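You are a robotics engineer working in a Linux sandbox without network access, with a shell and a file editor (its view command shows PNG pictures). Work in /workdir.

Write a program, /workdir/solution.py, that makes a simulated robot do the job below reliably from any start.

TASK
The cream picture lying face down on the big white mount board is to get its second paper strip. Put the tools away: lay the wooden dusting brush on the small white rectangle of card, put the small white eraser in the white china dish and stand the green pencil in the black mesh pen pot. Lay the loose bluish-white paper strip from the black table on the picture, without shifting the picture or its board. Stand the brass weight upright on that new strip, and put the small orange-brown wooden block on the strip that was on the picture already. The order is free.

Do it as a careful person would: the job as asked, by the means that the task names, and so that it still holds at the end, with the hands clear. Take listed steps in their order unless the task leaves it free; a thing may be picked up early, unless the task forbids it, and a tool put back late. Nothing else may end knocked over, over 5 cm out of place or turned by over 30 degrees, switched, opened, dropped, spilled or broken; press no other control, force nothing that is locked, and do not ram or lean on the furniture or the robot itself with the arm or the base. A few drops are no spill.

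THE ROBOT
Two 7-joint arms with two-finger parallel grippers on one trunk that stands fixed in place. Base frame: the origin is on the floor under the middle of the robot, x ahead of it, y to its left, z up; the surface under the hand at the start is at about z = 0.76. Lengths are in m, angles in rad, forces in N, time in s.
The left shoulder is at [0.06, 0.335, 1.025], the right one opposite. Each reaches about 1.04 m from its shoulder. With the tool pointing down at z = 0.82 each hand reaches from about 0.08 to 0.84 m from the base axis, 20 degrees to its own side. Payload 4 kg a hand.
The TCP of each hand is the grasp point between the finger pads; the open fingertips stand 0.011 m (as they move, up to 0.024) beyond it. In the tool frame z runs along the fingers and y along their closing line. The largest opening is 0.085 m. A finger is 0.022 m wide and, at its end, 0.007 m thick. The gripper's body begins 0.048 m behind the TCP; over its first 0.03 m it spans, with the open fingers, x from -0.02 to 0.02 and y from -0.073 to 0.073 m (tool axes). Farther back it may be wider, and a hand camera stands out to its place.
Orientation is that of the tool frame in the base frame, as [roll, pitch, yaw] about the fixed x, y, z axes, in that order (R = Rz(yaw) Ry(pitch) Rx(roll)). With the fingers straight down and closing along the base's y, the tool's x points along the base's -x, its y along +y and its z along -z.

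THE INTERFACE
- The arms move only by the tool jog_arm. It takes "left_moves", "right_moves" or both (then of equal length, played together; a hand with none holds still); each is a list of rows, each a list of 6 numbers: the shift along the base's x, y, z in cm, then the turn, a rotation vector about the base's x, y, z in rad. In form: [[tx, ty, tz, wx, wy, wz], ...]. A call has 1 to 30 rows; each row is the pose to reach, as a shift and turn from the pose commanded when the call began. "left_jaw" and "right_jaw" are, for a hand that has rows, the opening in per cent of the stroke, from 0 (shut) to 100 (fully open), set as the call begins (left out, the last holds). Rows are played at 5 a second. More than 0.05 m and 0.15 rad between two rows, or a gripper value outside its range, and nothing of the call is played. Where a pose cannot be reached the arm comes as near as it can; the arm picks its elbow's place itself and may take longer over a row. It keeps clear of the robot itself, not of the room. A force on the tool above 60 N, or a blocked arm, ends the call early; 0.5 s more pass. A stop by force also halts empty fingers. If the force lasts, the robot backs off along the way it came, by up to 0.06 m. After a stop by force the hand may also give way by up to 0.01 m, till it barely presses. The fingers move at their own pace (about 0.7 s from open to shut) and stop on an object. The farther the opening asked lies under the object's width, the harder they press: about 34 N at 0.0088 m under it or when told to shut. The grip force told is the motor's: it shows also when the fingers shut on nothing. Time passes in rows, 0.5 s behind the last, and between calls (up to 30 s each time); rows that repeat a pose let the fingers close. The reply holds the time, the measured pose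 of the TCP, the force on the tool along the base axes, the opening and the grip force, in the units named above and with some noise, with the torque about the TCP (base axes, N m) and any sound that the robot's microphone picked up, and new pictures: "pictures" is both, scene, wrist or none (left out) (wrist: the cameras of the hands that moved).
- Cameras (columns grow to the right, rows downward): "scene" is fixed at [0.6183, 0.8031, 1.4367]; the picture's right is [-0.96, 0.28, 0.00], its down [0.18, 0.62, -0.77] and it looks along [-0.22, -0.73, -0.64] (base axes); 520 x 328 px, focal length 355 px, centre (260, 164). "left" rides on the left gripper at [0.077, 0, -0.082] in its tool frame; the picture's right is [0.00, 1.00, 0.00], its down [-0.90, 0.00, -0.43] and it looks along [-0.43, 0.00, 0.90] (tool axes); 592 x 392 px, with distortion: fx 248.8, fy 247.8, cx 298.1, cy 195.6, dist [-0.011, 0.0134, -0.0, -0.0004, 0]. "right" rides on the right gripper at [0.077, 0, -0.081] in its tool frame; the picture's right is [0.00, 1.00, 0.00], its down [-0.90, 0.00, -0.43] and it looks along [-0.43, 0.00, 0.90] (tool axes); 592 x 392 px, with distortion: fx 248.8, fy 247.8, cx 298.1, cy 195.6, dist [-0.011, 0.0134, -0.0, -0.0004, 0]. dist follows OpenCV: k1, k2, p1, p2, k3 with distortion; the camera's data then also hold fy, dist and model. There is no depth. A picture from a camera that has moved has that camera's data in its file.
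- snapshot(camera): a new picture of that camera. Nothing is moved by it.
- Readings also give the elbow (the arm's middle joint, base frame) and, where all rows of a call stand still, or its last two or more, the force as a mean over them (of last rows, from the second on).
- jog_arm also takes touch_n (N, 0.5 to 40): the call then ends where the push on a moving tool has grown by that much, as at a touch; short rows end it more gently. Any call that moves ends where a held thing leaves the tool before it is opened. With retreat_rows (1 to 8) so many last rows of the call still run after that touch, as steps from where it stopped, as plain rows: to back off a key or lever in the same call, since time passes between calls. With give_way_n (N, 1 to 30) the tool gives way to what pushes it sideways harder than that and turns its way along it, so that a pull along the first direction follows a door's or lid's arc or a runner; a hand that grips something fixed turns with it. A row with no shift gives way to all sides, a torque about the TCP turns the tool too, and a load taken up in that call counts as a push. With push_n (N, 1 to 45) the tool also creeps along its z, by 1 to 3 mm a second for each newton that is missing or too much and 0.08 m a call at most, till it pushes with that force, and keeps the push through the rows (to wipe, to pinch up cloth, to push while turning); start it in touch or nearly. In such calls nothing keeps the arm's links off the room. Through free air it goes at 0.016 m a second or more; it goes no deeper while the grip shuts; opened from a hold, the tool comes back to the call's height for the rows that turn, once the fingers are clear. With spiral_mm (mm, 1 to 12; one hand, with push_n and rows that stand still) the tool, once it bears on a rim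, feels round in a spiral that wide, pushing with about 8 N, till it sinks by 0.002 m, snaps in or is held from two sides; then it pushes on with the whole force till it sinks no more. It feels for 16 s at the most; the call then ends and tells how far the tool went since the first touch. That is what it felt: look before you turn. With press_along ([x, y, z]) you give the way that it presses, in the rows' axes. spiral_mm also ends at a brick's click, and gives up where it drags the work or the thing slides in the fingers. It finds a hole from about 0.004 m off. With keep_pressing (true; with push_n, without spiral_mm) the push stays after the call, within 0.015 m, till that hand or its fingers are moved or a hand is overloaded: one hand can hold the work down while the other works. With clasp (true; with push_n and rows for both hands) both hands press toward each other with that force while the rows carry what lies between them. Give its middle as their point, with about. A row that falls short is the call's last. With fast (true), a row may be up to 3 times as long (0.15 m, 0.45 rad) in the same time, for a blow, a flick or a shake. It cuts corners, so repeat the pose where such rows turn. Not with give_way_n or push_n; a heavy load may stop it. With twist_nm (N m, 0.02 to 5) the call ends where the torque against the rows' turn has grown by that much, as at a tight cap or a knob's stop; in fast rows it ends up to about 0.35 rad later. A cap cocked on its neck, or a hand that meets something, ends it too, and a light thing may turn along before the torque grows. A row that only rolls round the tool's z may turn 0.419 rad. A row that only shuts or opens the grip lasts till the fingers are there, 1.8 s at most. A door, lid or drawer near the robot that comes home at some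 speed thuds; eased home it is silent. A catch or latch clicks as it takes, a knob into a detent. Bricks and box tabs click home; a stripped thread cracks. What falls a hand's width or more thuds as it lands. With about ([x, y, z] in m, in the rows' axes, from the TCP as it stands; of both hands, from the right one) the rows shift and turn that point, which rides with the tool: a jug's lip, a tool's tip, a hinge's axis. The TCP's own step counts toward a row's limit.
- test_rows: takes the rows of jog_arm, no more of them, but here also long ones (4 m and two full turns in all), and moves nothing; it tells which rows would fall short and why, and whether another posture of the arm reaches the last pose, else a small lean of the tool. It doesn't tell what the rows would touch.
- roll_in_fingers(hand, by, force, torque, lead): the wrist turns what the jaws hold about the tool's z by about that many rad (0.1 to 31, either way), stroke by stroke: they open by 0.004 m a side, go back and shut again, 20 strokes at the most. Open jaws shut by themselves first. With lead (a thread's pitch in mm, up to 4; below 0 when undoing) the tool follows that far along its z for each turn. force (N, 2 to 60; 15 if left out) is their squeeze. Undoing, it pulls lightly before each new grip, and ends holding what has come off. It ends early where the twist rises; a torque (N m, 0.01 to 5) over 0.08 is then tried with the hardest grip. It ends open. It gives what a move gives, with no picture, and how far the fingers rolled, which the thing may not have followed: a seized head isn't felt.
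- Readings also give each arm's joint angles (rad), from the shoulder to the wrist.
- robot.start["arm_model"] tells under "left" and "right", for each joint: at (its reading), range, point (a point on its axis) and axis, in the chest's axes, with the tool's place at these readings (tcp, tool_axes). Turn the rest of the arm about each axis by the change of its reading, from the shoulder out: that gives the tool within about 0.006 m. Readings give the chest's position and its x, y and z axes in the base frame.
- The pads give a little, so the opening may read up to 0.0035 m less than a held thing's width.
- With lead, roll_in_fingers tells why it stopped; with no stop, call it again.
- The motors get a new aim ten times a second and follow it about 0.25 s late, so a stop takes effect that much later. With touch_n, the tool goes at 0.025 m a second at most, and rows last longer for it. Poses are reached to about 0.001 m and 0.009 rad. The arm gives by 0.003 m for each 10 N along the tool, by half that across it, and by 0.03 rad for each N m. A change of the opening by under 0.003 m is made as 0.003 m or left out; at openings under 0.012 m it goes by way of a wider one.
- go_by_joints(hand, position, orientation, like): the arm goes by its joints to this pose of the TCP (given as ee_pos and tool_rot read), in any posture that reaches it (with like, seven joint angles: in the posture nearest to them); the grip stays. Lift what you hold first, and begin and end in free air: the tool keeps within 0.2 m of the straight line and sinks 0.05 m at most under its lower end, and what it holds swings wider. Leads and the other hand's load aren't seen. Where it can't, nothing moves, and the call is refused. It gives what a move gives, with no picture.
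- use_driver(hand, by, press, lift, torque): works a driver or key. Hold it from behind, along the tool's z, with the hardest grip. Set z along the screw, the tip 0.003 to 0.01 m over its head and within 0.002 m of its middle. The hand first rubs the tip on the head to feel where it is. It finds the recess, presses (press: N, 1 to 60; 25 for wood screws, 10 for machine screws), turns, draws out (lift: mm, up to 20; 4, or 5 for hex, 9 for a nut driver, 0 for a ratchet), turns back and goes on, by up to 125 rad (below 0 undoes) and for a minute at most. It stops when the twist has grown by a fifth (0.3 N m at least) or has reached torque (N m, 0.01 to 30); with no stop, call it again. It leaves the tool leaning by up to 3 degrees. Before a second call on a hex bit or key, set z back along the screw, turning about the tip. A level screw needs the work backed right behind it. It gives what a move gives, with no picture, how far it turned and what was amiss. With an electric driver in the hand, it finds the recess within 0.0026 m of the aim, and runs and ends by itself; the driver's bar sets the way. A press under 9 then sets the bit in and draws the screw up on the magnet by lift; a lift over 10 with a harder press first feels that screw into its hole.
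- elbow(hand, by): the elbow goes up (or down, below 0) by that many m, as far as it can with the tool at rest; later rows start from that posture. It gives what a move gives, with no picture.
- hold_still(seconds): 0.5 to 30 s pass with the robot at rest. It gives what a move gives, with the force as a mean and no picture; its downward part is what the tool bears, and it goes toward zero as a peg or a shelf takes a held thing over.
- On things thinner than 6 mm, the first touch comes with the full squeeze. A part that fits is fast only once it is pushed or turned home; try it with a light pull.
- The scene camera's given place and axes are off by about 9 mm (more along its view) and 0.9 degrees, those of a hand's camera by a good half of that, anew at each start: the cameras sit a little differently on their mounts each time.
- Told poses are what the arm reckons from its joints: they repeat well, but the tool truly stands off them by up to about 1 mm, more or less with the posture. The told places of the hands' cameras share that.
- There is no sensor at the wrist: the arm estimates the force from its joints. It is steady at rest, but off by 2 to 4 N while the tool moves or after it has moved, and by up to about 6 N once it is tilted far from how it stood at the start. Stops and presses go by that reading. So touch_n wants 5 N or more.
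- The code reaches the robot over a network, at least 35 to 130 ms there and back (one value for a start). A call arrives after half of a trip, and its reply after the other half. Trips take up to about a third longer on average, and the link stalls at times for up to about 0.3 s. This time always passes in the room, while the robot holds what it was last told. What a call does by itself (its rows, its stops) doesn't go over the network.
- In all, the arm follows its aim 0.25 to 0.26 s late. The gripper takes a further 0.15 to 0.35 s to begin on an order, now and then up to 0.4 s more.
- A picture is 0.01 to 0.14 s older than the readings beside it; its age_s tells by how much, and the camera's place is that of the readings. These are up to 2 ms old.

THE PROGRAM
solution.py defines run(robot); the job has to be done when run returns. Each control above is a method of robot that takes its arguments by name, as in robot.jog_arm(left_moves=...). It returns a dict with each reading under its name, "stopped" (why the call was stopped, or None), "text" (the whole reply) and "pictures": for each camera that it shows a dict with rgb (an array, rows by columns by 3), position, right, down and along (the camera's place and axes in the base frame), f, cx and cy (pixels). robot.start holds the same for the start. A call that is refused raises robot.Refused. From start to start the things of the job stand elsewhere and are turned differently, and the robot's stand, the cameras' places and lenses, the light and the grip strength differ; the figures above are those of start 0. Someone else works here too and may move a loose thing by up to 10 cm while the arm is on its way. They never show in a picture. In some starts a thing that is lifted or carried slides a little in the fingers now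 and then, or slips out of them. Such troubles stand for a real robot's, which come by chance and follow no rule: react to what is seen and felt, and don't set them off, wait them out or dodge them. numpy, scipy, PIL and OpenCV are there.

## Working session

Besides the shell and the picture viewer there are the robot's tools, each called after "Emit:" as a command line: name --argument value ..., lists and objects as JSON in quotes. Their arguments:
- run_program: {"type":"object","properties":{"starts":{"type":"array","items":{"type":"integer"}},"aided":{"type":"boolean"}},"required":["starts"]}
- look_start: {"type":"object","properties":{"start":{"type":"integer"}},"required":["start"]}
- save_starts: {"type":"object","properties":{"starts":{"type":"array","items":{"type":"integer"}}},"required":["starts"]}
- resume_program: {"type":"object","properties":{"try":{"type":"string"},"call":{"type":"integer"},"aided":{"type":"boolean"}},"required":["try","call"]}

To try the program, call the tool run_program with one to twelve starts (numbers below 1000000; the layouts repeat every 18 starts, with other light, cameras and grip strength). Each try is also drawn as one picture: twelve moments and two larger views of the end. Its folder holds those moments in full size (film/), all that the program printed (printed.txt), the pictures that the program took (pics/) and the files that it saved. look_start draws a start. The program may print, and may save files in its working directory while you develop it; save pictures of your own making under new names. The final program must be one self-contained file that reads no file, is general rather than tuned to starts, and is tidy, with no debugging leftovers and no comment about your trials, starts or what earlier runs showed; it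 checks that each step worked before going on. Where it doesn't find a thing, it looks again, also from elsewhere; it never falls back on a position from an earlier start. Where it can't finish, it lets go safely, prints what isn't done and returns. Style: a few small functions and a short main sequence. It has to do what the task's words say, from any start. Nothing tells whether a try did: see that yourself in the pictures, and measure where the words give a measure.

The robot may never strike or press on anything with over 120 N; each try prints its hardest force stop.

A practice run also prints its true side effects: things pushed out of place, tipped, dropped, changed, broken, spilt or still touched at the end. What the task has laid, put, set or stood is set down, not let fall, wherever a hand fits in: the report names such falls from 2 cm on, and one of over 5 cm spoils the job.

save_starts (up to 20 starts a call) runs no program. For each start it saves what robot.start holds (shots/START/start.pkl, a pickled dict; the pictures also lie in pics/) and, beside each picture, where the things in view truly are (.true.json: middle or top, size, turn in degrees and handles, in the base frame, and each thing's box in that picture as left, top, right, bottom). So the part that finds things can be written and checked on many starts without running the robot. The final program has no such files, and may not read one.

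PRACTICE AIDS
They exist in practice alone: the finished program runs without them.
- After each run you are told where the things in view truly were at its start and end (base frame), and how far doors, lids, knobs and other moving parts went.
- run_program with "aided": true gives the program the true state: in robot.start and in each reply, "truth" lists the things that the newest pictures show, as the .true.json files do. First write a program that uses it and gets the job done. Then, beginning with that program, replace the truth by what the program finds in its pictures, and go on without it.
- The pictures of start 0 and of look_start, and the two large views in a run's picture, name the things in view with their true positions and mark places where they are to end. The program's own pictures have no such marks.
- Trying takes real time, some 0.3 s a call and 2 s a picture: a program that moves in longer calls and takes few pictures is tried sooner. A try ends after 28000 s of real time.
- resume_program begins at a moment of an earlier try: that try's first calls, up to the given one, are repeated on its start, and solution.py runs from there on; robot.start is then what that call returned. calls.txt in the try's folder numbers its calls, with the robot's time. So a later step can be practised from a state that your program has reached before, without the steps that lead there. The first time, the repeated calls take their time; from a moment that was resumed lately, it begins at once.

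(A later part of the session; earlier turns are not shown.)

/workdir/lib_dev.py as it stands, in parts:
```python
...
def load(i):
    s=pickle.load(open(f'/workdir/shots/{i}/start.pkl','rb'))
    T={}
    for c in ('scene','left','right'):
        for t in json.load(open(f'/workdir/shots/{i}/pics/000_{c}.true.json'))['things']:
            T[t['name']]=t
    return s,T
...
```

```bash
cd /workdir; ls; ls src runs; cat src/a_motion.py
```

```text
base_exp.py
lib_dev.py
mont.py
pics
runs
shots
solution.py
src
start0
stats.py
tv.py
v
runs:
002_start0
003_start0
004_start0
005_start0
006_start0
007_start0
008_start0
008_start17
008_start6
008_start8

src:
a_motion.py
b_vision.py
x_collect.py
"""Tidy the framing table, lay the second paper strip on the picture and weigh both strips down."""
from dataclasses import dataclass
from itertools import product

import cv2
import numpy as np
from scipy import ndimage
from scipy.optimize import least_squares, minimize
from scipy.spatial.transform import Rotation

TABLE_Z = 0.76
STROKE = 0.085
UP = np.array([0.0, 0.0, 1.0])
FINGERS_DOWN = np.diag([1.0, -1.0, -1.0])


class Setback(Exception):
    """A step did not work out; it may be tried again after a new look."""


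# ---------------------------------------------------------------- geometry

def turn(vector):
    return Rotation.from_rotvec(vector).as_matrix()


def wrap(angle, period=2 * np.pi):
    return (angle + period / 2) % period - period / 2


def heading(yaw):
    return np.array([np.cos(yaw), np.sin(yaw), 0.0])


def bearing(vector):
    return np.arctan2(vector[1], vector[0])


def attitude(yaw, pitch=0.0):
    """Tool axes with the camera's side towards yaw and the fingers leaning that way by pitch."""
    return turn(UP * yaw) @ turn([0, -pitch, 0]) @ FINGERS_DOWN


def finger_reach(opening):
    """How far the fingertips stand beyond the TCP; they swing on 57 mm links."""
    return np.sqrt(0.057 ** 2 - ((opening - 0.0125) / 2) ** 2) - 0.0326


# ---------------------------------------------------------------- moving

class Arm:
    """One arm: its readings, its reach and its moves to absolute poses."""

    def __init__(self, robot, name):
        self.robot, self.name = robot, name
        model = robot.start["arm_model"][name]
        joints = np.array(model["point"])
        self.shoulder = joints[1] + robot.start["chest position"]
        self.upper, self.fore = np.linalg.norm(joints[[3, 5]] - joints[[1, 3]], axis=1)
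        self.hand = np.linalg.norm(model["tcp"] - joints[5])
        self.sense = np.sign(model["axis"][0][2])
        self.mount = np.zeros(6)
        self.read(robot.start)

    def read(self, reply):
        self.pos = np.array(reply[self.name + "_ee_pos"])
        self.rot = Rotation.from_euler("xyz", reply[self.name + "_tool_rot"]).as_matrix()
        self.opening = reply[self.name + "_gripper_width"]
        self.joints = reply[self.name + "_joint angles"]
        self.stopped = reply["stopped"]
        return reply

    def split(self, pos, rot):
        """An attitude as its lean from the vertical and its twist from the arm's own direction."""
        axis = np.cross(-UP, rot[:, 2])
        lean = axis / max(np.linalg.norm(axis), 1e-9) * np.arccos(np.clip(-rot[2, 2], -1, 1))
        yaw = bearing((turn(-lean) @ rot)[:, 0])
        return lean, wrap(yaw - bearing(pos - self.hand * rot[:, 2] - self.shoulder))

    def join(self, pos, lean, twist):
        wrist = pos + self.hand * turn(lean)[:, 2]
        return turn(lean) @ attitude(twist + bearing(wrist - self.shoulder))

    def reaches(self, pos, rot):
        """Whether the pose lies well inside the limits of elbow and wrist."""
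        span = pos - self.hand * rot[:, 2] - self.shoulder
        length = np.linalg.norm(span)
        if not 0.265 < length < self.upper + self.fore - 0.01:
            return False
        droop = np.arccos((length ** 2 + self.fore ** 2 - self.upper ** 2) / (2 * length * self.fore))
        slope = np.arcsin(span[2] / length) - droop
        forearm = heading(bearing(span)) * np.cos(slope) + UP * np.sin(slope)
        return forearm @ rot[:, 2] > np.cos(1.95) and abs(self.split(pos, rot)[1]) < 2.7

    def path(self, waypoints, step):
        """Poses from here through the waypoints; the wrist never twists across its end stop."""
        lean, twist = self.split(self.pos, self.rot)
        wrist_roll = self.sense * (self.joints[6] + self.joints[4] * np.cos(self.joints[5]))
        state = np.r_[self.pos, lean, wrist_roll + wrap(twist - wrist_roll)]
        poses = [(self.pos, self.rot)]
        for pos, rot in waypoints:
            lean, twist = self.split(pos, rot)
            goal = np.r_[pos, lean, twist]
            fine = [(s[:3], self.join(s[:3], s[3:6], s[6])) for s in np.linspace(state, goal, 41)]
            cost = [max(np.linalg.norm(p - q) / step, Rotation.from_matrix(r @ s.T).magnitude() / 0.135)
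                    for (p, r), (q, s) in zip(fine, fine[1:])]
            spent = np.r_[0, np.cumsum(np.add(cost, 1e-6))]
            for mark in np.linspace(0, spent[-1], int(spent[-1]) + 2)[1:]:
                s = state + (goal - state) * np.interp(mark, spent, np.linspace(0, 1, 41))
                poses.append((s[:3], self.join(s[:3], s[3:6], s[6])))
            state = goal
        return poses[1:]

    def row(self, pos, rot):
        return np.r_[(pos - self.pos) * 100, Rotation.from_matrix(rot @ self.rot.T).as_rotvec()].tolist()

    def jog(self, rows, opening=None, **options):
        if opening is not None:
            options[self.name + "_jaw"] = float(np.clip(opening / STROKE * 100, 0, 100))
        return self.read(self.robot.jog_arm(**{self.name + "_moves": rows}, **options))

    def move(self, *waypoints, step=0.04, opening=None, **options):
        """Follow the waypoints; False if the move was stopped on the way."""
        poses = self.path(waypoints, step)
        while poses:
            rows = [self.row(*pose) for pose in poses[:30]]
            count = next((i for i, row in enumerate(rows) if np.linalg.norm(row[3:]) > 2.6), len(rows))
            self.jog(rows[:count], opening, **options)
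            if self.stopped:
                return False
            poses, opening = poses[count:], None
        return True
```

```bash
cd /workdir; cat src/b_vision.py; cat src/x_collect.py; cat tv.py; cat lib_dev.py; cat mont.py
```

```text
# ---------------------------------------------------------------- seeing

def ramp(x, low, high):
    return np.clip((x - low) / (high - low), 0, 1)


def blur(image, sigma):
    return cv2.GaussianBlur(image, (0, 0), max(sigma, 0.3))


def hand_boxes(opening):
    """The hand as boxes (low corner, high corner) in tool axes; the first six are the fingers."""
    tip, half = finger_reach(opening), opening / 2
    boxes = []
    for width, thick, back, front in ((0.011, 0.008, 0.02, 0), (0.012, 0.014, 0.038, 0.02), (0.02, 0.032, 0.06, 0.038)):
        boxes += [[(-width, half, tip - back), (width, half + thick, tip - front)],
                  [(-width, -half - thick, tip - back), (width, -half, tip - front)]]
    return np.array(boxes + [[(-0.02, -0.075, -0.095), (0.02, 0.075, -0.044)],
                             [(-0.047, -0.047, -0.35), (0.047, 0.047, -0.07)],
                             [(0.04, -0.028, -0.13), (0.11, 0.028, -0.062)],
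                             [(-0.085, -0.048, -0.2), (-0.04, 0.048, -0.11)]])


def corners(box):
    return np.array(list(product(*np.transpose(box))))


class View:
    """One picture from a hand camera, with the maps of colour and texture that things are found by."""

    def __init__(self, picture, arm):
        self.picture, self.arm = picture, arm
        self.told_axes = np.array([picture["right"], picture["down"], picture["along"]])
        rgb = picture["rgb"].astype(np.float32)
        self.clear = np.ones(rgb.shape[:2], np.uint8)
        for box in hand_boxes(arm.opening)[:7]:
            outline = self.project(arm.pos + corners(box) @ arm.rot.T, np.zeros(6))
            cv2.fillConvexPoly(self.clear, cv2.convexHull(outline.clip(-3e3, 3e3).astype(np.int32)), 0)
        self.clear = cv2.erode(self.clear, np.ones((21, 21), np.uint8)).astype(np.float32)
        soft = blur(rgb, 1.5)
        neutral = (np.ptp(soft, axis=2) < 0.25 * soft.max(2)) & (soft.max(2) < 250) & (self.clear > 0)
        cast = np.median(soft[neutral] / (soft[neutral].mean(1, keepdims=True) + 0.1), axis=0)
        self.rgb = blur(rgb / cast, 0.6)
        self.hue, self.sat, self.value = cv2.split(cv2.cvtColor(self.rgb, cv2.COLOR_RGB2HSV))
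        self.grey = self.rgb[..., 1]
        self.eye = self.pose(arm.mount)[0]
        self.pixel = (self.eye[2] - TABLE_Z) / picture["f"]
        self.maps = {}

    def pose(self, mount):
        """The camera's place and axes, corrected by the mount's shift and turn (in camera axes)."""
        return self.picture["position"] + mount[:3] @ self.told_axes, turn(mount[3:]) @ self.told_axes

    def project(self, points, mount=None):
        eye, axes = self.pose(self.arm.mount if mount is None else mount)
        local = (points - eye) @ axes.T
        flat = local[..., :2] / np.maximum(local[..., 2:], 0.005)
        radius = np.minimum((flat ** 2).sum(-1, keepdims=True), 3)
        lens = self.picture
        k1, k2 = lens.get("dist", (0, 0))[:2]
        focal = [lens["f"], lens.get("fy", lens["f"])]
        return flat * (1 + k1 * radius + k2 * radius ** 2) * focal + [lens["cx"], lens["cy"]]

    def sample(self, image, points, mount=None):
        """Values of an image at points of the room; 0 outside the picture."""
        pixels = self.project(points, mount)
        return ndimage.map_coordinates(image, [pixels[..., 1], pixels[..., 0]], order=1)

    def surroundings(self, size):
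        window = min(int(size / self.pixel) | 1, 151)
        return cv2.medianBlur(self.grey.clip(0, 255).astype(np.uint8), max(window, 3)).astype(np.float32)

    def tint(self, low, high, soft, vivid):
        hue = ramp(self.hue, low - soft, low) * ramp(self.hue, high + soft, high)
        return hue * ramp(self.sat, vivid - 0.16, vivid) * ramp(self.value, 55, 85)

    def map(self, name):
        if name not in self.maps:
            self.maps[name] = MAPS[name](self).astype(np.float32)
        return self.maps[name]


def speck_map(view):
    """Small pale things that differ from the plain ground they lie on, white or black."""
    ground = view.surroundings(0.06)
    difference = blur(np.abs(view.grey - ground) / (np.maximum(view.grey, ground) + 20), 0.0015 / view.pixel)
    pale = ramp(blur(view.grey, 0.002 / view.pixel), 70, 100) * ramp(view.sat, 0.42, 0.3)
    return ramp(difference, 0.035, 0.1) * pale


def wire_map(view):
    """Fine lines within dark ground."""
    ground = view.surroundings(0.012)
    lines = blur(np.abs(blur(view.grey, 0.0006 / view.pixel) - ground) / (ground + 10), 0.001 / view.pixel)
    dark = cv2.erode(ramp(view.value, 150, 110), np.ones((5, 5), np.uint8)) * ramp(view.sat, 0.45, 0.3)
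    return ramp(lines, 0.02, 0.08) * dark


def bluish_map(view):
    """Paper that is bluer than the other paper in the picture."""
    red, green, blue = cv2.split(blur(view.rgb, 1.0))
    paper = view.map("white") > 0.9
    blueness = (blue - green) / (green + 10)
    plain = np.percentile(blueness[paper], 35) if paper.any() else 0
    return ramp(blueness - plain, 0.005, 0.04) * view.map("white")


MAPS = {
    "bright": lambda v: ramp(v.grey, 90, 145),
    "white": lambda v: v.map("bright") * ramp(v.sat, 0.3, 0.2),
    "shade": lambda v: np.log(v.grey + 30),
    "wood": lambda v: v.tint(28, 42, 6, 0.36),
    "orange": lambda v: v.tint(20, 31, 3.5, 0.48),
    "brass": lambda v: v.tint(38, 56, 5, 0.48),
    "green": lambda v: ramp((v.grey - v.rgb[..., 0]) / (v.grey + 20), 0.04, 0.17) * ramp(v.hue, 195, 175),
    "speck": speck_map,
    "wire": wire_map,
    "bluish": bluish_map,
}


def edge(polygon, low, high, count=10):
    """Points round an anticlockwise outline, as rows of x, y, outward normal, foot and top height."""
    rows = []
    for a, b in zip(np.array(polygon), np.roll(polygon, -1, axis=0)):
        normal = np.array([b[1] - a[1], a[0] - b[0]]) / np.linalg.norm(b - a)
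        rows += [[*(a + (b - a) * (i + 0.5) / count), *normal, low, high] for i in range(count)]
    return np.array(rows)


def oblong(length, width, low, high, count=10):
    return edge(np.array([(-1, -1), (1, -1), (1, 1), (-1, 1)]) * [length / 2, width / 2], low, high, count)


def ring(radius, height, sense=1):
    angles = sense * np.linspace(0, 2 * np.pi, 60, endpoint=False)
    return edge(radius * np.c_[np.cos(angles), np.sin(angles)], height, height, 1)


def mirrored(side):
    return [(x, -y) for x, y in side] + side[::-1]


@dataclass(eq=False)
class Kind:
    """What a thing looks like: its size, its outline and the map on which that outline stands out."""
    name: str
    size: tuple
    map: str
    outline: np.ndarray
    grain: float
    period: float = np.pi
    least: float = 0.55


@dataclass
class Sighting:
    pos: np.ndarray
    yaw: float
    score: float = 1.0

    def at(self, along, across=0.0, up=0.0):
        return self.pos + heading(self.yaw) * along + heading(self.yaw + np.pi / 2) * across + UP * up


BRUSH_WOOD = [(-0.088, 0.005), (-0.077, 0.011), (-0.055, 0.0107), (-0.027, 0.0085), (0.001, 0.0115),
              (0.018, 0.026), (0.0275, 0.027)]
BRUSH_HAIR = [(0.052, 0.0275), (0.0875, 0.0295)]
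BOARD = Kind("board", (0.365, 0.234, 0.002), "bright", oblong(0.365, 0.234, 0.001, 0.001, 25), 0.006, least=0.62)
CARD = Kind("card", (0.17, 0.08, 0.001), "bright", oblong(0.17, 0.08, 0.001, 0.001), 0.004, least=0.66)
STRIP = Kind("strip", (0.297, 0.046, 0.001), "white", oblong(0.297, 0.046, 0.001, 0.001), 0.004, least=0.68)
LAID_STRIP = Kind("laid strip", STRIP.size, "bluish", oblong(0.297, 0.046, 0.002, 0.002), 0.005, least=0.3)
DISH = Kind("dish", (0.124, 0.124, 0.041), "bright", ring(0.061, 0.039), 0.004, 0)
POT = Kind("pot", (0.08, 0.08, 0.098), "wire", np.r_[ring(0.0425, 0.097), ring(0.0345, 0.003, -1)], 0.0035, 0, 0.25)
WEIGHT = Kind("weight", (0.05, 0.05, 0.044), "brass", ring(0.0245, 0.014), 0.003, 0)
BLOCK = Kind("block", (0.075, 0.02, 0.014), "orange", oblong(0.075, 0.02, 0.002, 0.014), 0.003)
PENCIL = Kind("pencil", (0.17, 0.008, 0.008), "green", oblong(0.153, 0.0075, 0.004, 0.004), 0.0025, least=0.4)
ERASER = Kind("eraser", (0.043, 0.017, 0.013), "speck", oblong(0.047, 0.022, 0.008, 0.008), 0.003, least=0.4)
SLEEVE = Kind("eraser's sleeve", ERASER.size, "shade", oblong(0.034, 0.017, 0.013, 0.013)[np.r_[:10, 20:30]], 0.0011)
BRUSH = Kind("brush", (0.175, 0.058, 0.01), "wood",
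             np.r_[edge(mirrored(BRUSH_WOOD), 0.003, 0.009, 4), edge(mirrored(BRUSH_HAIR), 0.003, 0.008, 4)],
             0.003, 2 * np.pi)


def outline_of(kind, pos, yaw, eye=None):
    """Points and outward normals of a thing's outline as it shows from the eye."""
    spin = turn(UP * yaw)[:, :2].T
    points, normals = kind.outline[:, :2] @ spin + [pos[0], pos[1], TABLE_Z], kind.outline[:, 2:4] @ spin
    low, high = kind.outline[:, 4:].T
    near_side = 0.5 if eye is None else ramp(((eye - points) * normals).sum(1), -0.005, 0.005)
    points[:, 2] += high + (low - high) * near_side
    return points, normals


def search(view, kind, centre, radius, allowed=None):
    """The best rough match of an outline on a grid over the table."""
    cell = kind.grain
    half = int(np.hypot(*kind.outline[:, :2].T).max() / cell) + 3
    count = int(radius / cell)
    steps = np.arange(-count - half, count + half + 1) * cell
    grid = np.stack(np.meshgrid(centre[0] + steps, centre[1] + steps, [0.0], indexing="ij"), -1)[:, :, 0]
    image = blur(view.map(kind.map), 0.6 * cell / view.pixel) * view.clear
    heights = outline_of(kind, (0, 0), 0)[0][:, 2]
    layers = {z: view.sample(image, grid + UP * z) for z in np.unique(heights)}
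    places = grid[half:-half, half:-half] + UP * TABLE_Z
    barred = 0 if allowed is None else 9.0 * ~allowed(places)
    best = Sighting(centre, 0.0, -1.0)
    for yaw in np.linspace(0, kind.period, int(kind.period * half / 1.7) + 1, endpoint=False):
        points, normals = outline_of(kind, (0, 0), yaw)
        score = -barred
        for z, layer in layers.items():
            kernel = np.zeros((2 * half + 1,) * 2, np.float32)
            for sign in (1, -1):
                cells = np.rint(points / cell - sign * normals)[heights == z, :2].astype(int) + half
                np.add.at(kernel, tuple(cells.T), sign / len(points))
            score = score + cv2.matchTemplate(layer, kernel, cv2.TM_CCORR)
        top = np.unravel_index(score.argmax(), score.shape)
        if score[top] > best.score:
            best = Sighting(places[top], yaw, score[top])
    return best


def refine(view, kind, rough):
    """Shift and turn a match to where the contrast across its outline is greatest."""
    image = blur(view.map(kind.map), 0.6 * kind.grain / view.pixel)
    arm = np.hypot(*kind.outline[:, :2].T).max()

    def placed(x):
        return Sighting(rough.at(x[0] * kind.grain, x[1] * kind.grain), rough.yaw + x[2] * kind.grain / arm * (kind.period > 0))

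    def loss(x):
        points, normals = outline_of(kind, placed(x).pos, placed(x).yaw, view.eye)
        inner, outer = view.sample(image, np.array([points - normals * kind.grain, points + normals * kind.grain]))
        return 2e-4 * (x @ x) - np.mean((inner - outer) * view.sample(view.clear, points + normals * kind.grain))

    fit = minimize(loss, np.zeros(3), method="Nelder-Mead",
                   options={"initial_simplex": np.r_[np.zeros((1, 3)), np.eye(3)], "xatol": 0.03, "fatol": 1e-3})
    best = placed(fit.x)
    best.score = -fit.fun
    return best


def detect(view, kind, centre, radius, allowed=None):
    rough = search(view, kind, centre, radius, allowed)
    return refine(view, kind, rough) if rough.score > 0.5 * kind.least else rough


def calibrate(views):
    """Correct the hand cameras' mounts so that all views agree on the board; gives the board."""
    seen = [(detect(view, BOARD, view.eye, 0.35), view) for view in views]
    board = max((sighting for sighting, _ in seen), key=lambda s: s.score)
    if board.score < BOARD.least:
        raise Setback("the mount board is not in sight")
    arms = list(dict.fromkeys(view.arm for view in views))
    fields = []
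    for view in views:
        paper = ndimage.binary_fill_holes(view.grey > 120)
        fields.append(ndimage.distance_transform_edt(~paper) - ndimage.distance_transform_edt(paper))
    fields = [blur(field - 0.5 * np.sign(field), 1.0) for field in fields]

    def misfit(x, used):
        points = outline_of(BOARD, board.pos + [x[0], x[1], 0], board.yaw + x[2])[0]
        mounts = dict(zip(arms, x[4:].reshape(-1, 6)))
        gaps = [view.sample(field, points[use], mounts[view.arm]) - x[3] for view, field, use in zip(views, fields, used)]
        return np.concatenate(gaps + [x[4:] / np.tile([0.01] * 3 + [0.02] * 3, len(arms))])

    x = np.r_[np.zeros(4), np.concatenate([arm.mount for arm in arms])]
    for tolerance in (4.0, 0.5):
        points = outline_of(BOARD, board.pos + [x[0], x[1], 0], board.yaw + x[2])[0]
        inset = [cv2.erode(view.clear, np.ones((15, 15), np.uint8), borderValue=0) for view in views]
        used = [view.sample(clear, points) > 0.99 for view, clear in zip(views, inset)]
        x = least_squares(misfit, x, args=(used,), loss="cauchy", f_scale=tolerance, x_scale="jac").x
        for arm, mount in zip(arms, x[4:].reshape(-1, 6)):
            arm.mount = mount
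    return Sighting(board.pos + [x[0], x[1], 0], board.yaw + x[2])

import pickle, time
def run(robot):
    L,R=Arm(robot,'left'),Arm(robot,'right')
    T={}; views=[]
    def upd(r):
        for t in r.get('truth') or []: T[t['name']]=t
    upd(robot.start)
    def keep(arm,r,tag):
        upd(r); views.append(dict(tag=tag,hand=arm.name,pic=r['pictures'][arm.name],pos=arm.pos,rot=arm.rot,opening=arm.opening,truth=dict(T)))
    def snap(arm,tag): keep(arm,robot.snapshot(camera=arm.name),tag)
    def go(arm,pos,rot,tag=None,**k):
        t=time.time(); ok=arm.move((np.array(pos,float),rot),**k)
        print(arm.name,tag,'reach',arm.reaches(np.array(pos),rot),'err %.4f %.3f'%(np.linalg.norm(arm.pos-pos),Rotation.from_matrix(rot@arm.rot.T).magnitude()),np.round(arm.joints,2).tolist(),'tw %.2f'%arm.split(arm.pos,arm.rot)[1],arm.stopped,'%.1fs'%(time.time()-t))
        if tag: snap(arm,tag)
    def eye(arm,xy,H,yaw,pitch,tag):
        rot=attitude(yaw,pitch); go(arm,np.r_[xy,TABLE_Z+H]-rot@[0.077,0,-0.082],rot,tag)
    keep(L,robot.start,'start'); keep(R,robot.start,'start')
    b=np.array(T['white mount board']['centre'][:2])
    eye(R,[0.40,-0.30],0.40,0,0.44,'sv_near')
    eye(L,b+[-0.05,0],0.40,0,0.44,'sv_near')
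    eye(L,b+[0,0.08],0.28,-1.57,0.3,'sv_side')
    eye(L,[0.68,0.32],0.40,0,0.44,'sv_far')
    eye(R,b+[0,-0.15],0.33,0.9,0.5,'sv_board')
    eye(R,[0.66,-0.12],0.40,0,0.44,'sv_far')
    eye(R,[0.36,-0.50],0.40,0,0.44,None)
    for n in ('mount board offcut','pen pot','green pencil','pine offcut','brass paper weight','eraser','flat dusting brush','paper strip','white china dish'):
        t=T[n]; c=np.array(t['centre']); arm=L
        if n=='paper strip': c=c+[0,0.11,0]
        if n=='white china dish':
            go(L,[0.4,0.3,1.0],attitude(0)); arm=R
        az=bearing(c-arm.shoulder); yaw=az+wrap(np.radians(t.get('yaw',0))-az,np.pi)
        h=0.2 if n=='pen pot' else 0.15
        for pitch in (0,0.2,0.4,0.6):
            if pitch: yaw=az
            rot=attitude(yaw,pitch); pos=np.r_[c[:2],TABLE_Z]-rot[:,2]*h/np.cos(pitch)
            if arm.reaches(pos,rot): break
        go(arm,pos,rot,n)
        if n in ('eraser','brass paper weight'):
            go(arm,pos-[0,0,0.06],rot,n); go(arm,pos,rot)
    pickle.dump(views,open('views.pkl','wb'))
import sys,time,types,pickle,numpy as np,cv2
from lib_dev import save,up
M=types.ModuleType('M'); sys.modules['M']=M
exec(open('src/a_motion.py').read()+open('src/b_vision.py').read(),M.__dict__)
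from M import *
class A:
    def __init__(s): s.mount=np.zeros(6)
NAMES={BOARD:'white mount board',CARD:'mount board offcut',STRIP:'paper strip',LAID_STRIP:"picture's paper strip",DISH:'white china dish',POT:'pen pot',WEIGHT:'brass paper weight',BLOCK:'pine offcut',PENCIL:'green pencil',ERASER:'eraser',BRUSH:'flat dusting brush'}
def views(f):
    V=pickle.load(open(f,'rb')); arms={'left':A(),'right':A()}; out=[]
    for v in V:
        a=arms[v['hand']]; a.pos,a.rot,a.opening=v['pos'],v['rot'],v['opening']
        w=View(v['pic'],a); w.tag=v['tag']; w.truth=v['truth']; w.hand=v['hand']; out.append(w)
    return out,arms
def true(T,k):
    t=T[NAMES[k]]
    if 'own_corners' in t: c=np.array(t['own_corners']); return np.array(t['centre']),bearing(c[1]-c[0])
    return np.array(t['centre']),np.radians(t['yaw'])+(np.pi/2 if k is CARD else 0)
def err(s,T,k):
    p,y=true(T,k); d=(s.pos-p)*1000
    return '(%.1f,%.1f,%.1f)'%(d@heading(y),d@heading(y+np.pi/2),np.degrees(wrap(s.yaw-y,k.period)) if k.period else 0)
if __name__=='__main__':
  for f in sys.argv[1:]:
    V,arms=views(f); t=time.time()
    S=[v for v in V if v.tag.startswith(('s')) ]
    b=calibrate(S); T=V[-1].truth
    print(f,'board',err(b,T,BOARD),'%.1fs'%(time.time()-t),{h:np.round(a.mount*1000,1).tolist() for h,a in arms.items()})
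    for k in NAMES:
        t=time.time(); r=[]
        for v in S:
            s=detect(v,k,v.eye,0.35); d=np.linalg.norm((s.pos-true(T,k)[0])[:2])
            r.append('%.2f%s'%(s.score,'+' if d<0.015 else '!' if s.score>k.least else ' '))
        c=[v for v in V if v.tag==NAMES[k]]; e=''
        for v in c:
            s=detect(v,k,true(T,k)[0],0.12); e+=' close %.2f %s'%(s.score,err(s,T,k))
            if k is ERASER: s=refine(v,SLEEVE,s); e+=' sl %.2f %s'%(s.score,err(s,T,k))
        print('  %-10s'%k.name,*r,'%.1fs'%(time.time()-t),e)
import pickle, json, numpy as np, cv2
def load(i):
    s=pickle.load(open(f'/workdir/shots/{i}/start.pkl','rb'))
    T={}
    for c in ('scene','left','right'):
        for t in json.load(open(f'/workdir/shots/{i}/pics/000_{c}.true.json'))['things']:
            T[t['name']]=t
    return s,T
def save(n,rgb): cv2.imwrite('/workdir/v/'+n, cv2.cvtColor(np.ascontiguousarray(rgb),cv2.COLOR_RGB2BGR))
def up(a,k): return cv2.resize(a,None,fx=k,fy=k,interpolation=cv2.INTER_CUBIC)
def project(p,P):
    P=np.asarray(P,float); d=P-np.array(p['position'])
    z=d@np.array(p['along']); x=d@np.array(p['right'])/z; y=d@np.array(p['down'])/z
    if 'dist' in p:
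        k1,k2,p1,p2,k3=p['dist']; r=x*x+y*y; g=1+k1*r+k2*r*r+k3*r**3
        x,y=x*g+2*p1*x*y+p2*(r+2*x*x), y*g+p1*(r+2*y*y)+2*p2*x*y
    u=p['f']*x+p['cx']; v=p.get('fy',p['f'])*y+p['cy']
    return np.where(z>0.01,u,-1e4),np.where(z>0.01,v,-1e4)
def ortho(p,z=0.76,x0=0.0,x1=1.05,y0=-0.65,y1=0.8,res=0.001):
    X,Y=np.meshgrid(np.arange(x0,x1,res),np.arange(y0,y1,res),indexing='ij')
    u,v=project(p,np.stack([X,Y,0*X+z],-1))
    return cv2.remap(p['rgb'],u.astype('f4'),v.astype('f4'),cv2.INTER_CUBIC)
def grid(im,x0=0,y0=-0.65,res=0.001,step=0.1):
    im=im.copy()
    for x in np.arange(np.ceil(x0/step)*step,x0+im.shape[0]*res,step):
        r=int(round((x-x0)/res)); im[r:r+1,::4]=(0,255,255); cv2.putText(im,'%.2f'%x,(2,r-2),0,0.45,(255,255,0),1)
    for y in np.arange(np.ceil(y0/step)*step,y0+im.shape[1]*res,step):
        c=int(round((y-y0)/res)); im[::4,c:c+1]=(0,255,255); cv2.putText(im,'%.2f'%y,(c+2,12),0,0.45,(255,255,0),1)
    return im
import sys,cv2,numpy as np
# mont.py out cols scale files...
out,cols,sc=sys.argv[1],int(sys.argv[2]),float(sys.argv[3])
ims=[]
for f in sys.argv[4:]:
    im=cv2.imread(f); im=cv2.resize(im,(int(592*sc),int(392*sc)),interpolation=cv2.INTER_AREA if sc<1 else cv2.INTER_CUBIC)
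    cv2.putText(im,f.split('/')[-1][:-4],(4,14),0,0.5,(0,255,255),1); ims.append(im)
while len(ims)%cols: ims.append(ims[0]*0)
cv2.imwrite('/workdir/v/'+out,np.vstack([np.hstack(ims[i:i+cols]) for i in range(0,len(ims),cols)]))
```

View /workdir/start0/pics/000_scene.png

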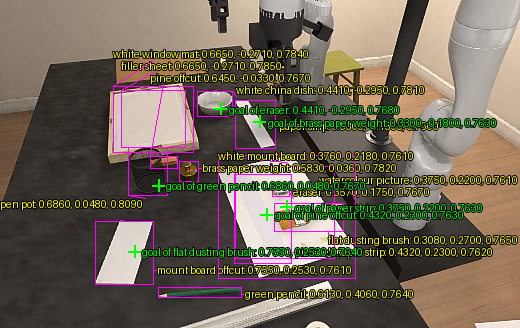

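```bash
cd /workdir; python3 -c "
from lib_dev import *
s,T=load(0)
for n,t in T.items(): print(n,{k:(np.round(v,3).tolist() if isinstance(v,(list,float)) else v) for k,v in t.items() if k not in('name','box','own_corners')})
print({k:type(v) for k,v in s.items()})
print({k:(np.round(v,3).tolist() if not isinstance(v,(str,dict)) else v) for k,v in s['arm_model']['left'].items()})
print({k:(np.round(v,3).tolist() if not isinstance(v,(str,dict)) else v) for k,v in s['arm_model']['right'].items()})
"; cat stats.py; ls runs/008_start0/pics | head -40
```

```text
flat dusting brush {'centre': [0.308, 0.27, 0.765], 'size': [0.175, 0.058, 0.009], 'yaw': 0.0, 'tilt': 1, 'foot_top_z': [0.76, 0.77], 'handles': [[0.27, 0.27, 0.765]]}
mount board offcut {'centre': [0.755, 0.253, 0.761], 'size': [0.08, 0.17, 0.001], 'yaw': 163.0, 'tilt': 0, 'foot_top_z': [0.76, 0.761]}
eraser {'centre': [0.357, 0.175, 0.767], 'size': [0.043, 0.017, 0.013], 'yaw': -4.0, 'tilt': 0, 'foot_top_z': [0.76, 0.773]}
white china dish {'centre': [0.441, -0.295, 0.781], 'size': [0.124, 0.121, 0.041], 'yaw': -168.0, 'tilt': 0, 'foot_top_z': [0.76, 0.801]}
green pencil {'centre': [0.613, 0.406, 0.764], 'size': [0.17, 0.008, 0.007], 'yaw': -11.0, 'tilt': 0, 'foot_top_z': [0.76, 0.767]}
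pen pot {'centre': [0.686, 0.048, 0.809], 'size': [0.08, 0.08, 0.098], 'yaw': 148.0, 'tilt': 0, 'foot_top_z': [0.76, 0.858]}
paper strip {'centre': [0.33, -0.18, 0.76], 'corners': [[0.358, -0.328, 0.761], [0.348, -0.031, 0.761], [0.302, -0.032, 0.76], [0.312, -0.329, 0.76]], 'top_z': 0.762, 'lies_open': 1.0}
watercolour picture {'centre': [0.375, 0.22, 0.761], 'corners': [[0.462, 0.082, 0.762], [0.451, 0.365, 0.762], [0.287, 0.359, 0.762], [0.298, 0.076, 0.762]], 'top_z': 0.762, 'lies_open': 1.0}
brass paper weight {'centre': [0.583, 0.036, 0.782], 'size': [0.05, 0.05, 0.044], 'yaw': -160.0, 'tilt': 0, 'foot_top_z': [0.76, 0.804]}
pine offcut {'centre': [0.645, -0.033, 0.767], 'size': [0.075, 0.02, 0.014], 'yaw': -1.0, 'tilt': 0, 'foot_top_z': [0.76, 0.774]}
picture's paper strip {'centre': [0.432, 0.23, 0.762], 'corners': [[0.462, 0.083, 0.762], [0.449, 0.38, 0.762], [0.403, 0.378, 0.763], [0.415, 0.081, 0.763]], 'top_z': 0.763, 'lies_open': 1.0}
white mount board {'centre': [0.376, 0.218, 0.761], 'size': [0.365, 0.234, 0.001], 'yaw': -88.0, 'tilt': 0, 'foot_top_z': [0.76, 0.761]}
near turn button {'centre': [0.54, -0.283, 0.792], 'handles': [[0.54, -0.288, 0.794]], 'moves': 'turns', 'axis': [0.0, 0.0, 1.0], 'pivot': [0.54, -0.271, 0.79], 'now': 0.0, 'shut_open': [0.0, 90.0]}
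left turn button {'centre': [0.653, -0.081, 0.792], 'handles': [[0.648, -0.081, 0.794]], 'moves': 'turns', 'axis': [0.0, 0.0, 1.0], 'pivot': [0.665, -0.081, 0.79], 'now': 0.0, 'shut_open': [0.0, 90.0]}
filler sheet {'centre': [0.665, -0.271, 0.785], 'corners': [[0.76, -0.426, 0.785], [0.76, -0.116, 0.785], [0.57, -0.116, 0.785], [0.57, -0.426, 0.785]], 'top_z': 0.786, 'lies_open': 1.0}
white window mat {'centre': [0.665, -0.271, 0.784], 'size': [0.365, 0.234, 0.001], 'yaw': -90.0, 'tilt': 0, 'foot_top_z': [0.783, 0.785]}
{'stopped': <class 'NoneType'>, 'text': <class 'str'>, 'time': <class 'float'>, 'left_ee_pos': <class 'list'>, 'left_tool_rot': <class 'list'>, 'left_ft_force': <class 'list'>, 'left_torque': <class 'list'>, 'left_gripper_width': <class 'float'>, 'left_grip_force': <class 'float'>, 'left_joint angles': <class 'list'>, 'left_elbow': <class 'list'>, 'right_ee_pos': <class 'list'>, 'right_tool_rot': <class 'list'>, 'right_ft_force': <class 'list'>, 'right_torque': <class 'list'>, 'right_gripper_width': <class 'float'>, 'right_grip_force': <class 'float'>, 'right_joint angles': <class 'list'>, 'right_elbow': <class 'list'>, 'chest position': <class 'list'>, 'chest axes': <class 'list'>, 'pictures': <class 'dict'>, 'arm_model': <class 'dict'>}
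from lib_dev import *
import collections
S=collections.defaultdict(list)
def wb(rgb):
    f=cv2.GaussianBlur(rgb.astype('f4'),(0,0),1.5)[:250]
    mx=f.max(-1); sat=(mx-f.min(-1))/(mx+1); m=(sat<0.25)&(mx<250)&(mx>25)
    g=np.median(f[m]/f[m].mean(-1,keepdims=True),axis=0)
    return rgb.astype('f4')/g.astype('f4'), g, np.percentile(f.mean(-1),25)
def add(p,T):
    im,g,tab=wb(p['rgb']); S['gain'].append(np.r_[g,tab])
    im=cv2.GaussianBlur(im,(0,0),0.7)
    hsv=cv2.cvtColor(im/255,cv2.COLOR_RGB2HSV)
    def at(n,name,off,z):
        t=T[n]; a=np.radians(t.get('yaw',0)); P=np.array(t['centre'])+[off[0]*np.cos(a)-off[1]*np.sin(a),off[0]*np.sin(a)+off[1]*np.cos(a),0]; P[2]=z
        u,v=project(p,P); u=int(round(float(u))); v=int(round(float(v)))
        if 8<u<584 and 8<v<245:
            w=hsv[v-6:v+7,u-6:u+7].reshape(-1,3)
            if name=='pencil':
                c=im[v-6:v+7,u-6:u+7].reshape(-1,3); x=w[np.argmax(c[:,1]-c[:,0])]
            elif name in('block','weight','handle'): x=np.median(w[np.argsort(-w[:,1]*w[:,2])[:40]],0)
            else: x=np.median(hsv[v-2:v+3,u-2:u+3].reshape(-1,3),0)
            c=im[v-2:v+3,u-2:u+3].reshape(-1,3).mean(0)
            S[name].append(np.r_[x[0],x[1],x[2]*255,(c[2]-c[1])/c.mean()*100])
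    at('pine offcut','block',(0,0),.774); at('brass paper weight','weight',(0,0),.778); at('green pencil','pencil',(0,0),.765)
    at('flat dusting brush','handle',(0.005,0),.769); at('flat dusting brush','bristle',(0.072,0),.767); at('flat dusting brush','ferrule',(0.042,0),.769)
    at('mount board offcut','card',(0,0),.761); at('paper strip','strip',(0,0),.761); at("picture's paper strip",'old',(0,0),.762); at('watercolour picture','picture',(-0.05,-0.11),.762)
    at('white mount board','board',(0.16,0),.761); at('white china dish','dish',(0,0),.77)
for i in range(18):
    s,T=load(i)
    for c in ('left','right'): add(s['pictures'][c],T)
for s in (0,8,17,6):
    for v in pickle.load(open(f'runs/008_start{s}/views.pkl','rb'))[2:]: add(v['pic'],v['truth'])
np.set_printoptions(precision=2,suppress=True,linewidth=200)
for k,v in S.items():
    v=np.array(v); print(k,len(v),*[np.percentile(v[:,j],[0,5,50,95,100]) for j in range(4)])
000_left.json
000_left.png
000_right.json
000_right.png
000_scene.json
000_scene.png
004_right.json
004_right.png
008_left.json
008_left.png
010_left.json
010_left.png
013_left.json
013_left.png
015_right.json
015_right.png
018_right.json
018_right.png
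022_left.json
022_left.png
024_left.json
024_left.png
026_left.json
026_left.png
029_left.json
029_left.png
031_left.json
031_left.png
033_left.json
033_left.png
037_left.json
037_left.png
039_left.json
039_left.png
042_left.json
042_left.png
045_left.json
045_left.png
049_right.json
049_right.pngTraceback (most recent call last):
  File "<string>", line 6, in <module>
    print({k:(np.round(v,3).tolist() if not isinstance(v,(str,dict)) else v) for k,v in s['arm_model']['left'].items()})
              ~~~~~~~~^^^^^
    return _wrapfunc(a, 'round', decimals=decimals, out=out)
    return _wrapit(obj, method, *args, **kwds)
    result = getattr(arr, method)(*args, **kwds)
numpy._core._exceptions._UFuncOutputCastingError: Cannot cast ufunc 'multiply' output from dtype('float64') to dtype('bool') with casting rule 'same_kind'
```

```bash
cd /workdir; python3 mont.py m.png 3 0.8 $(ls runs/008_start0/pics/*.png | head -18)
```

```text
(no output)
```

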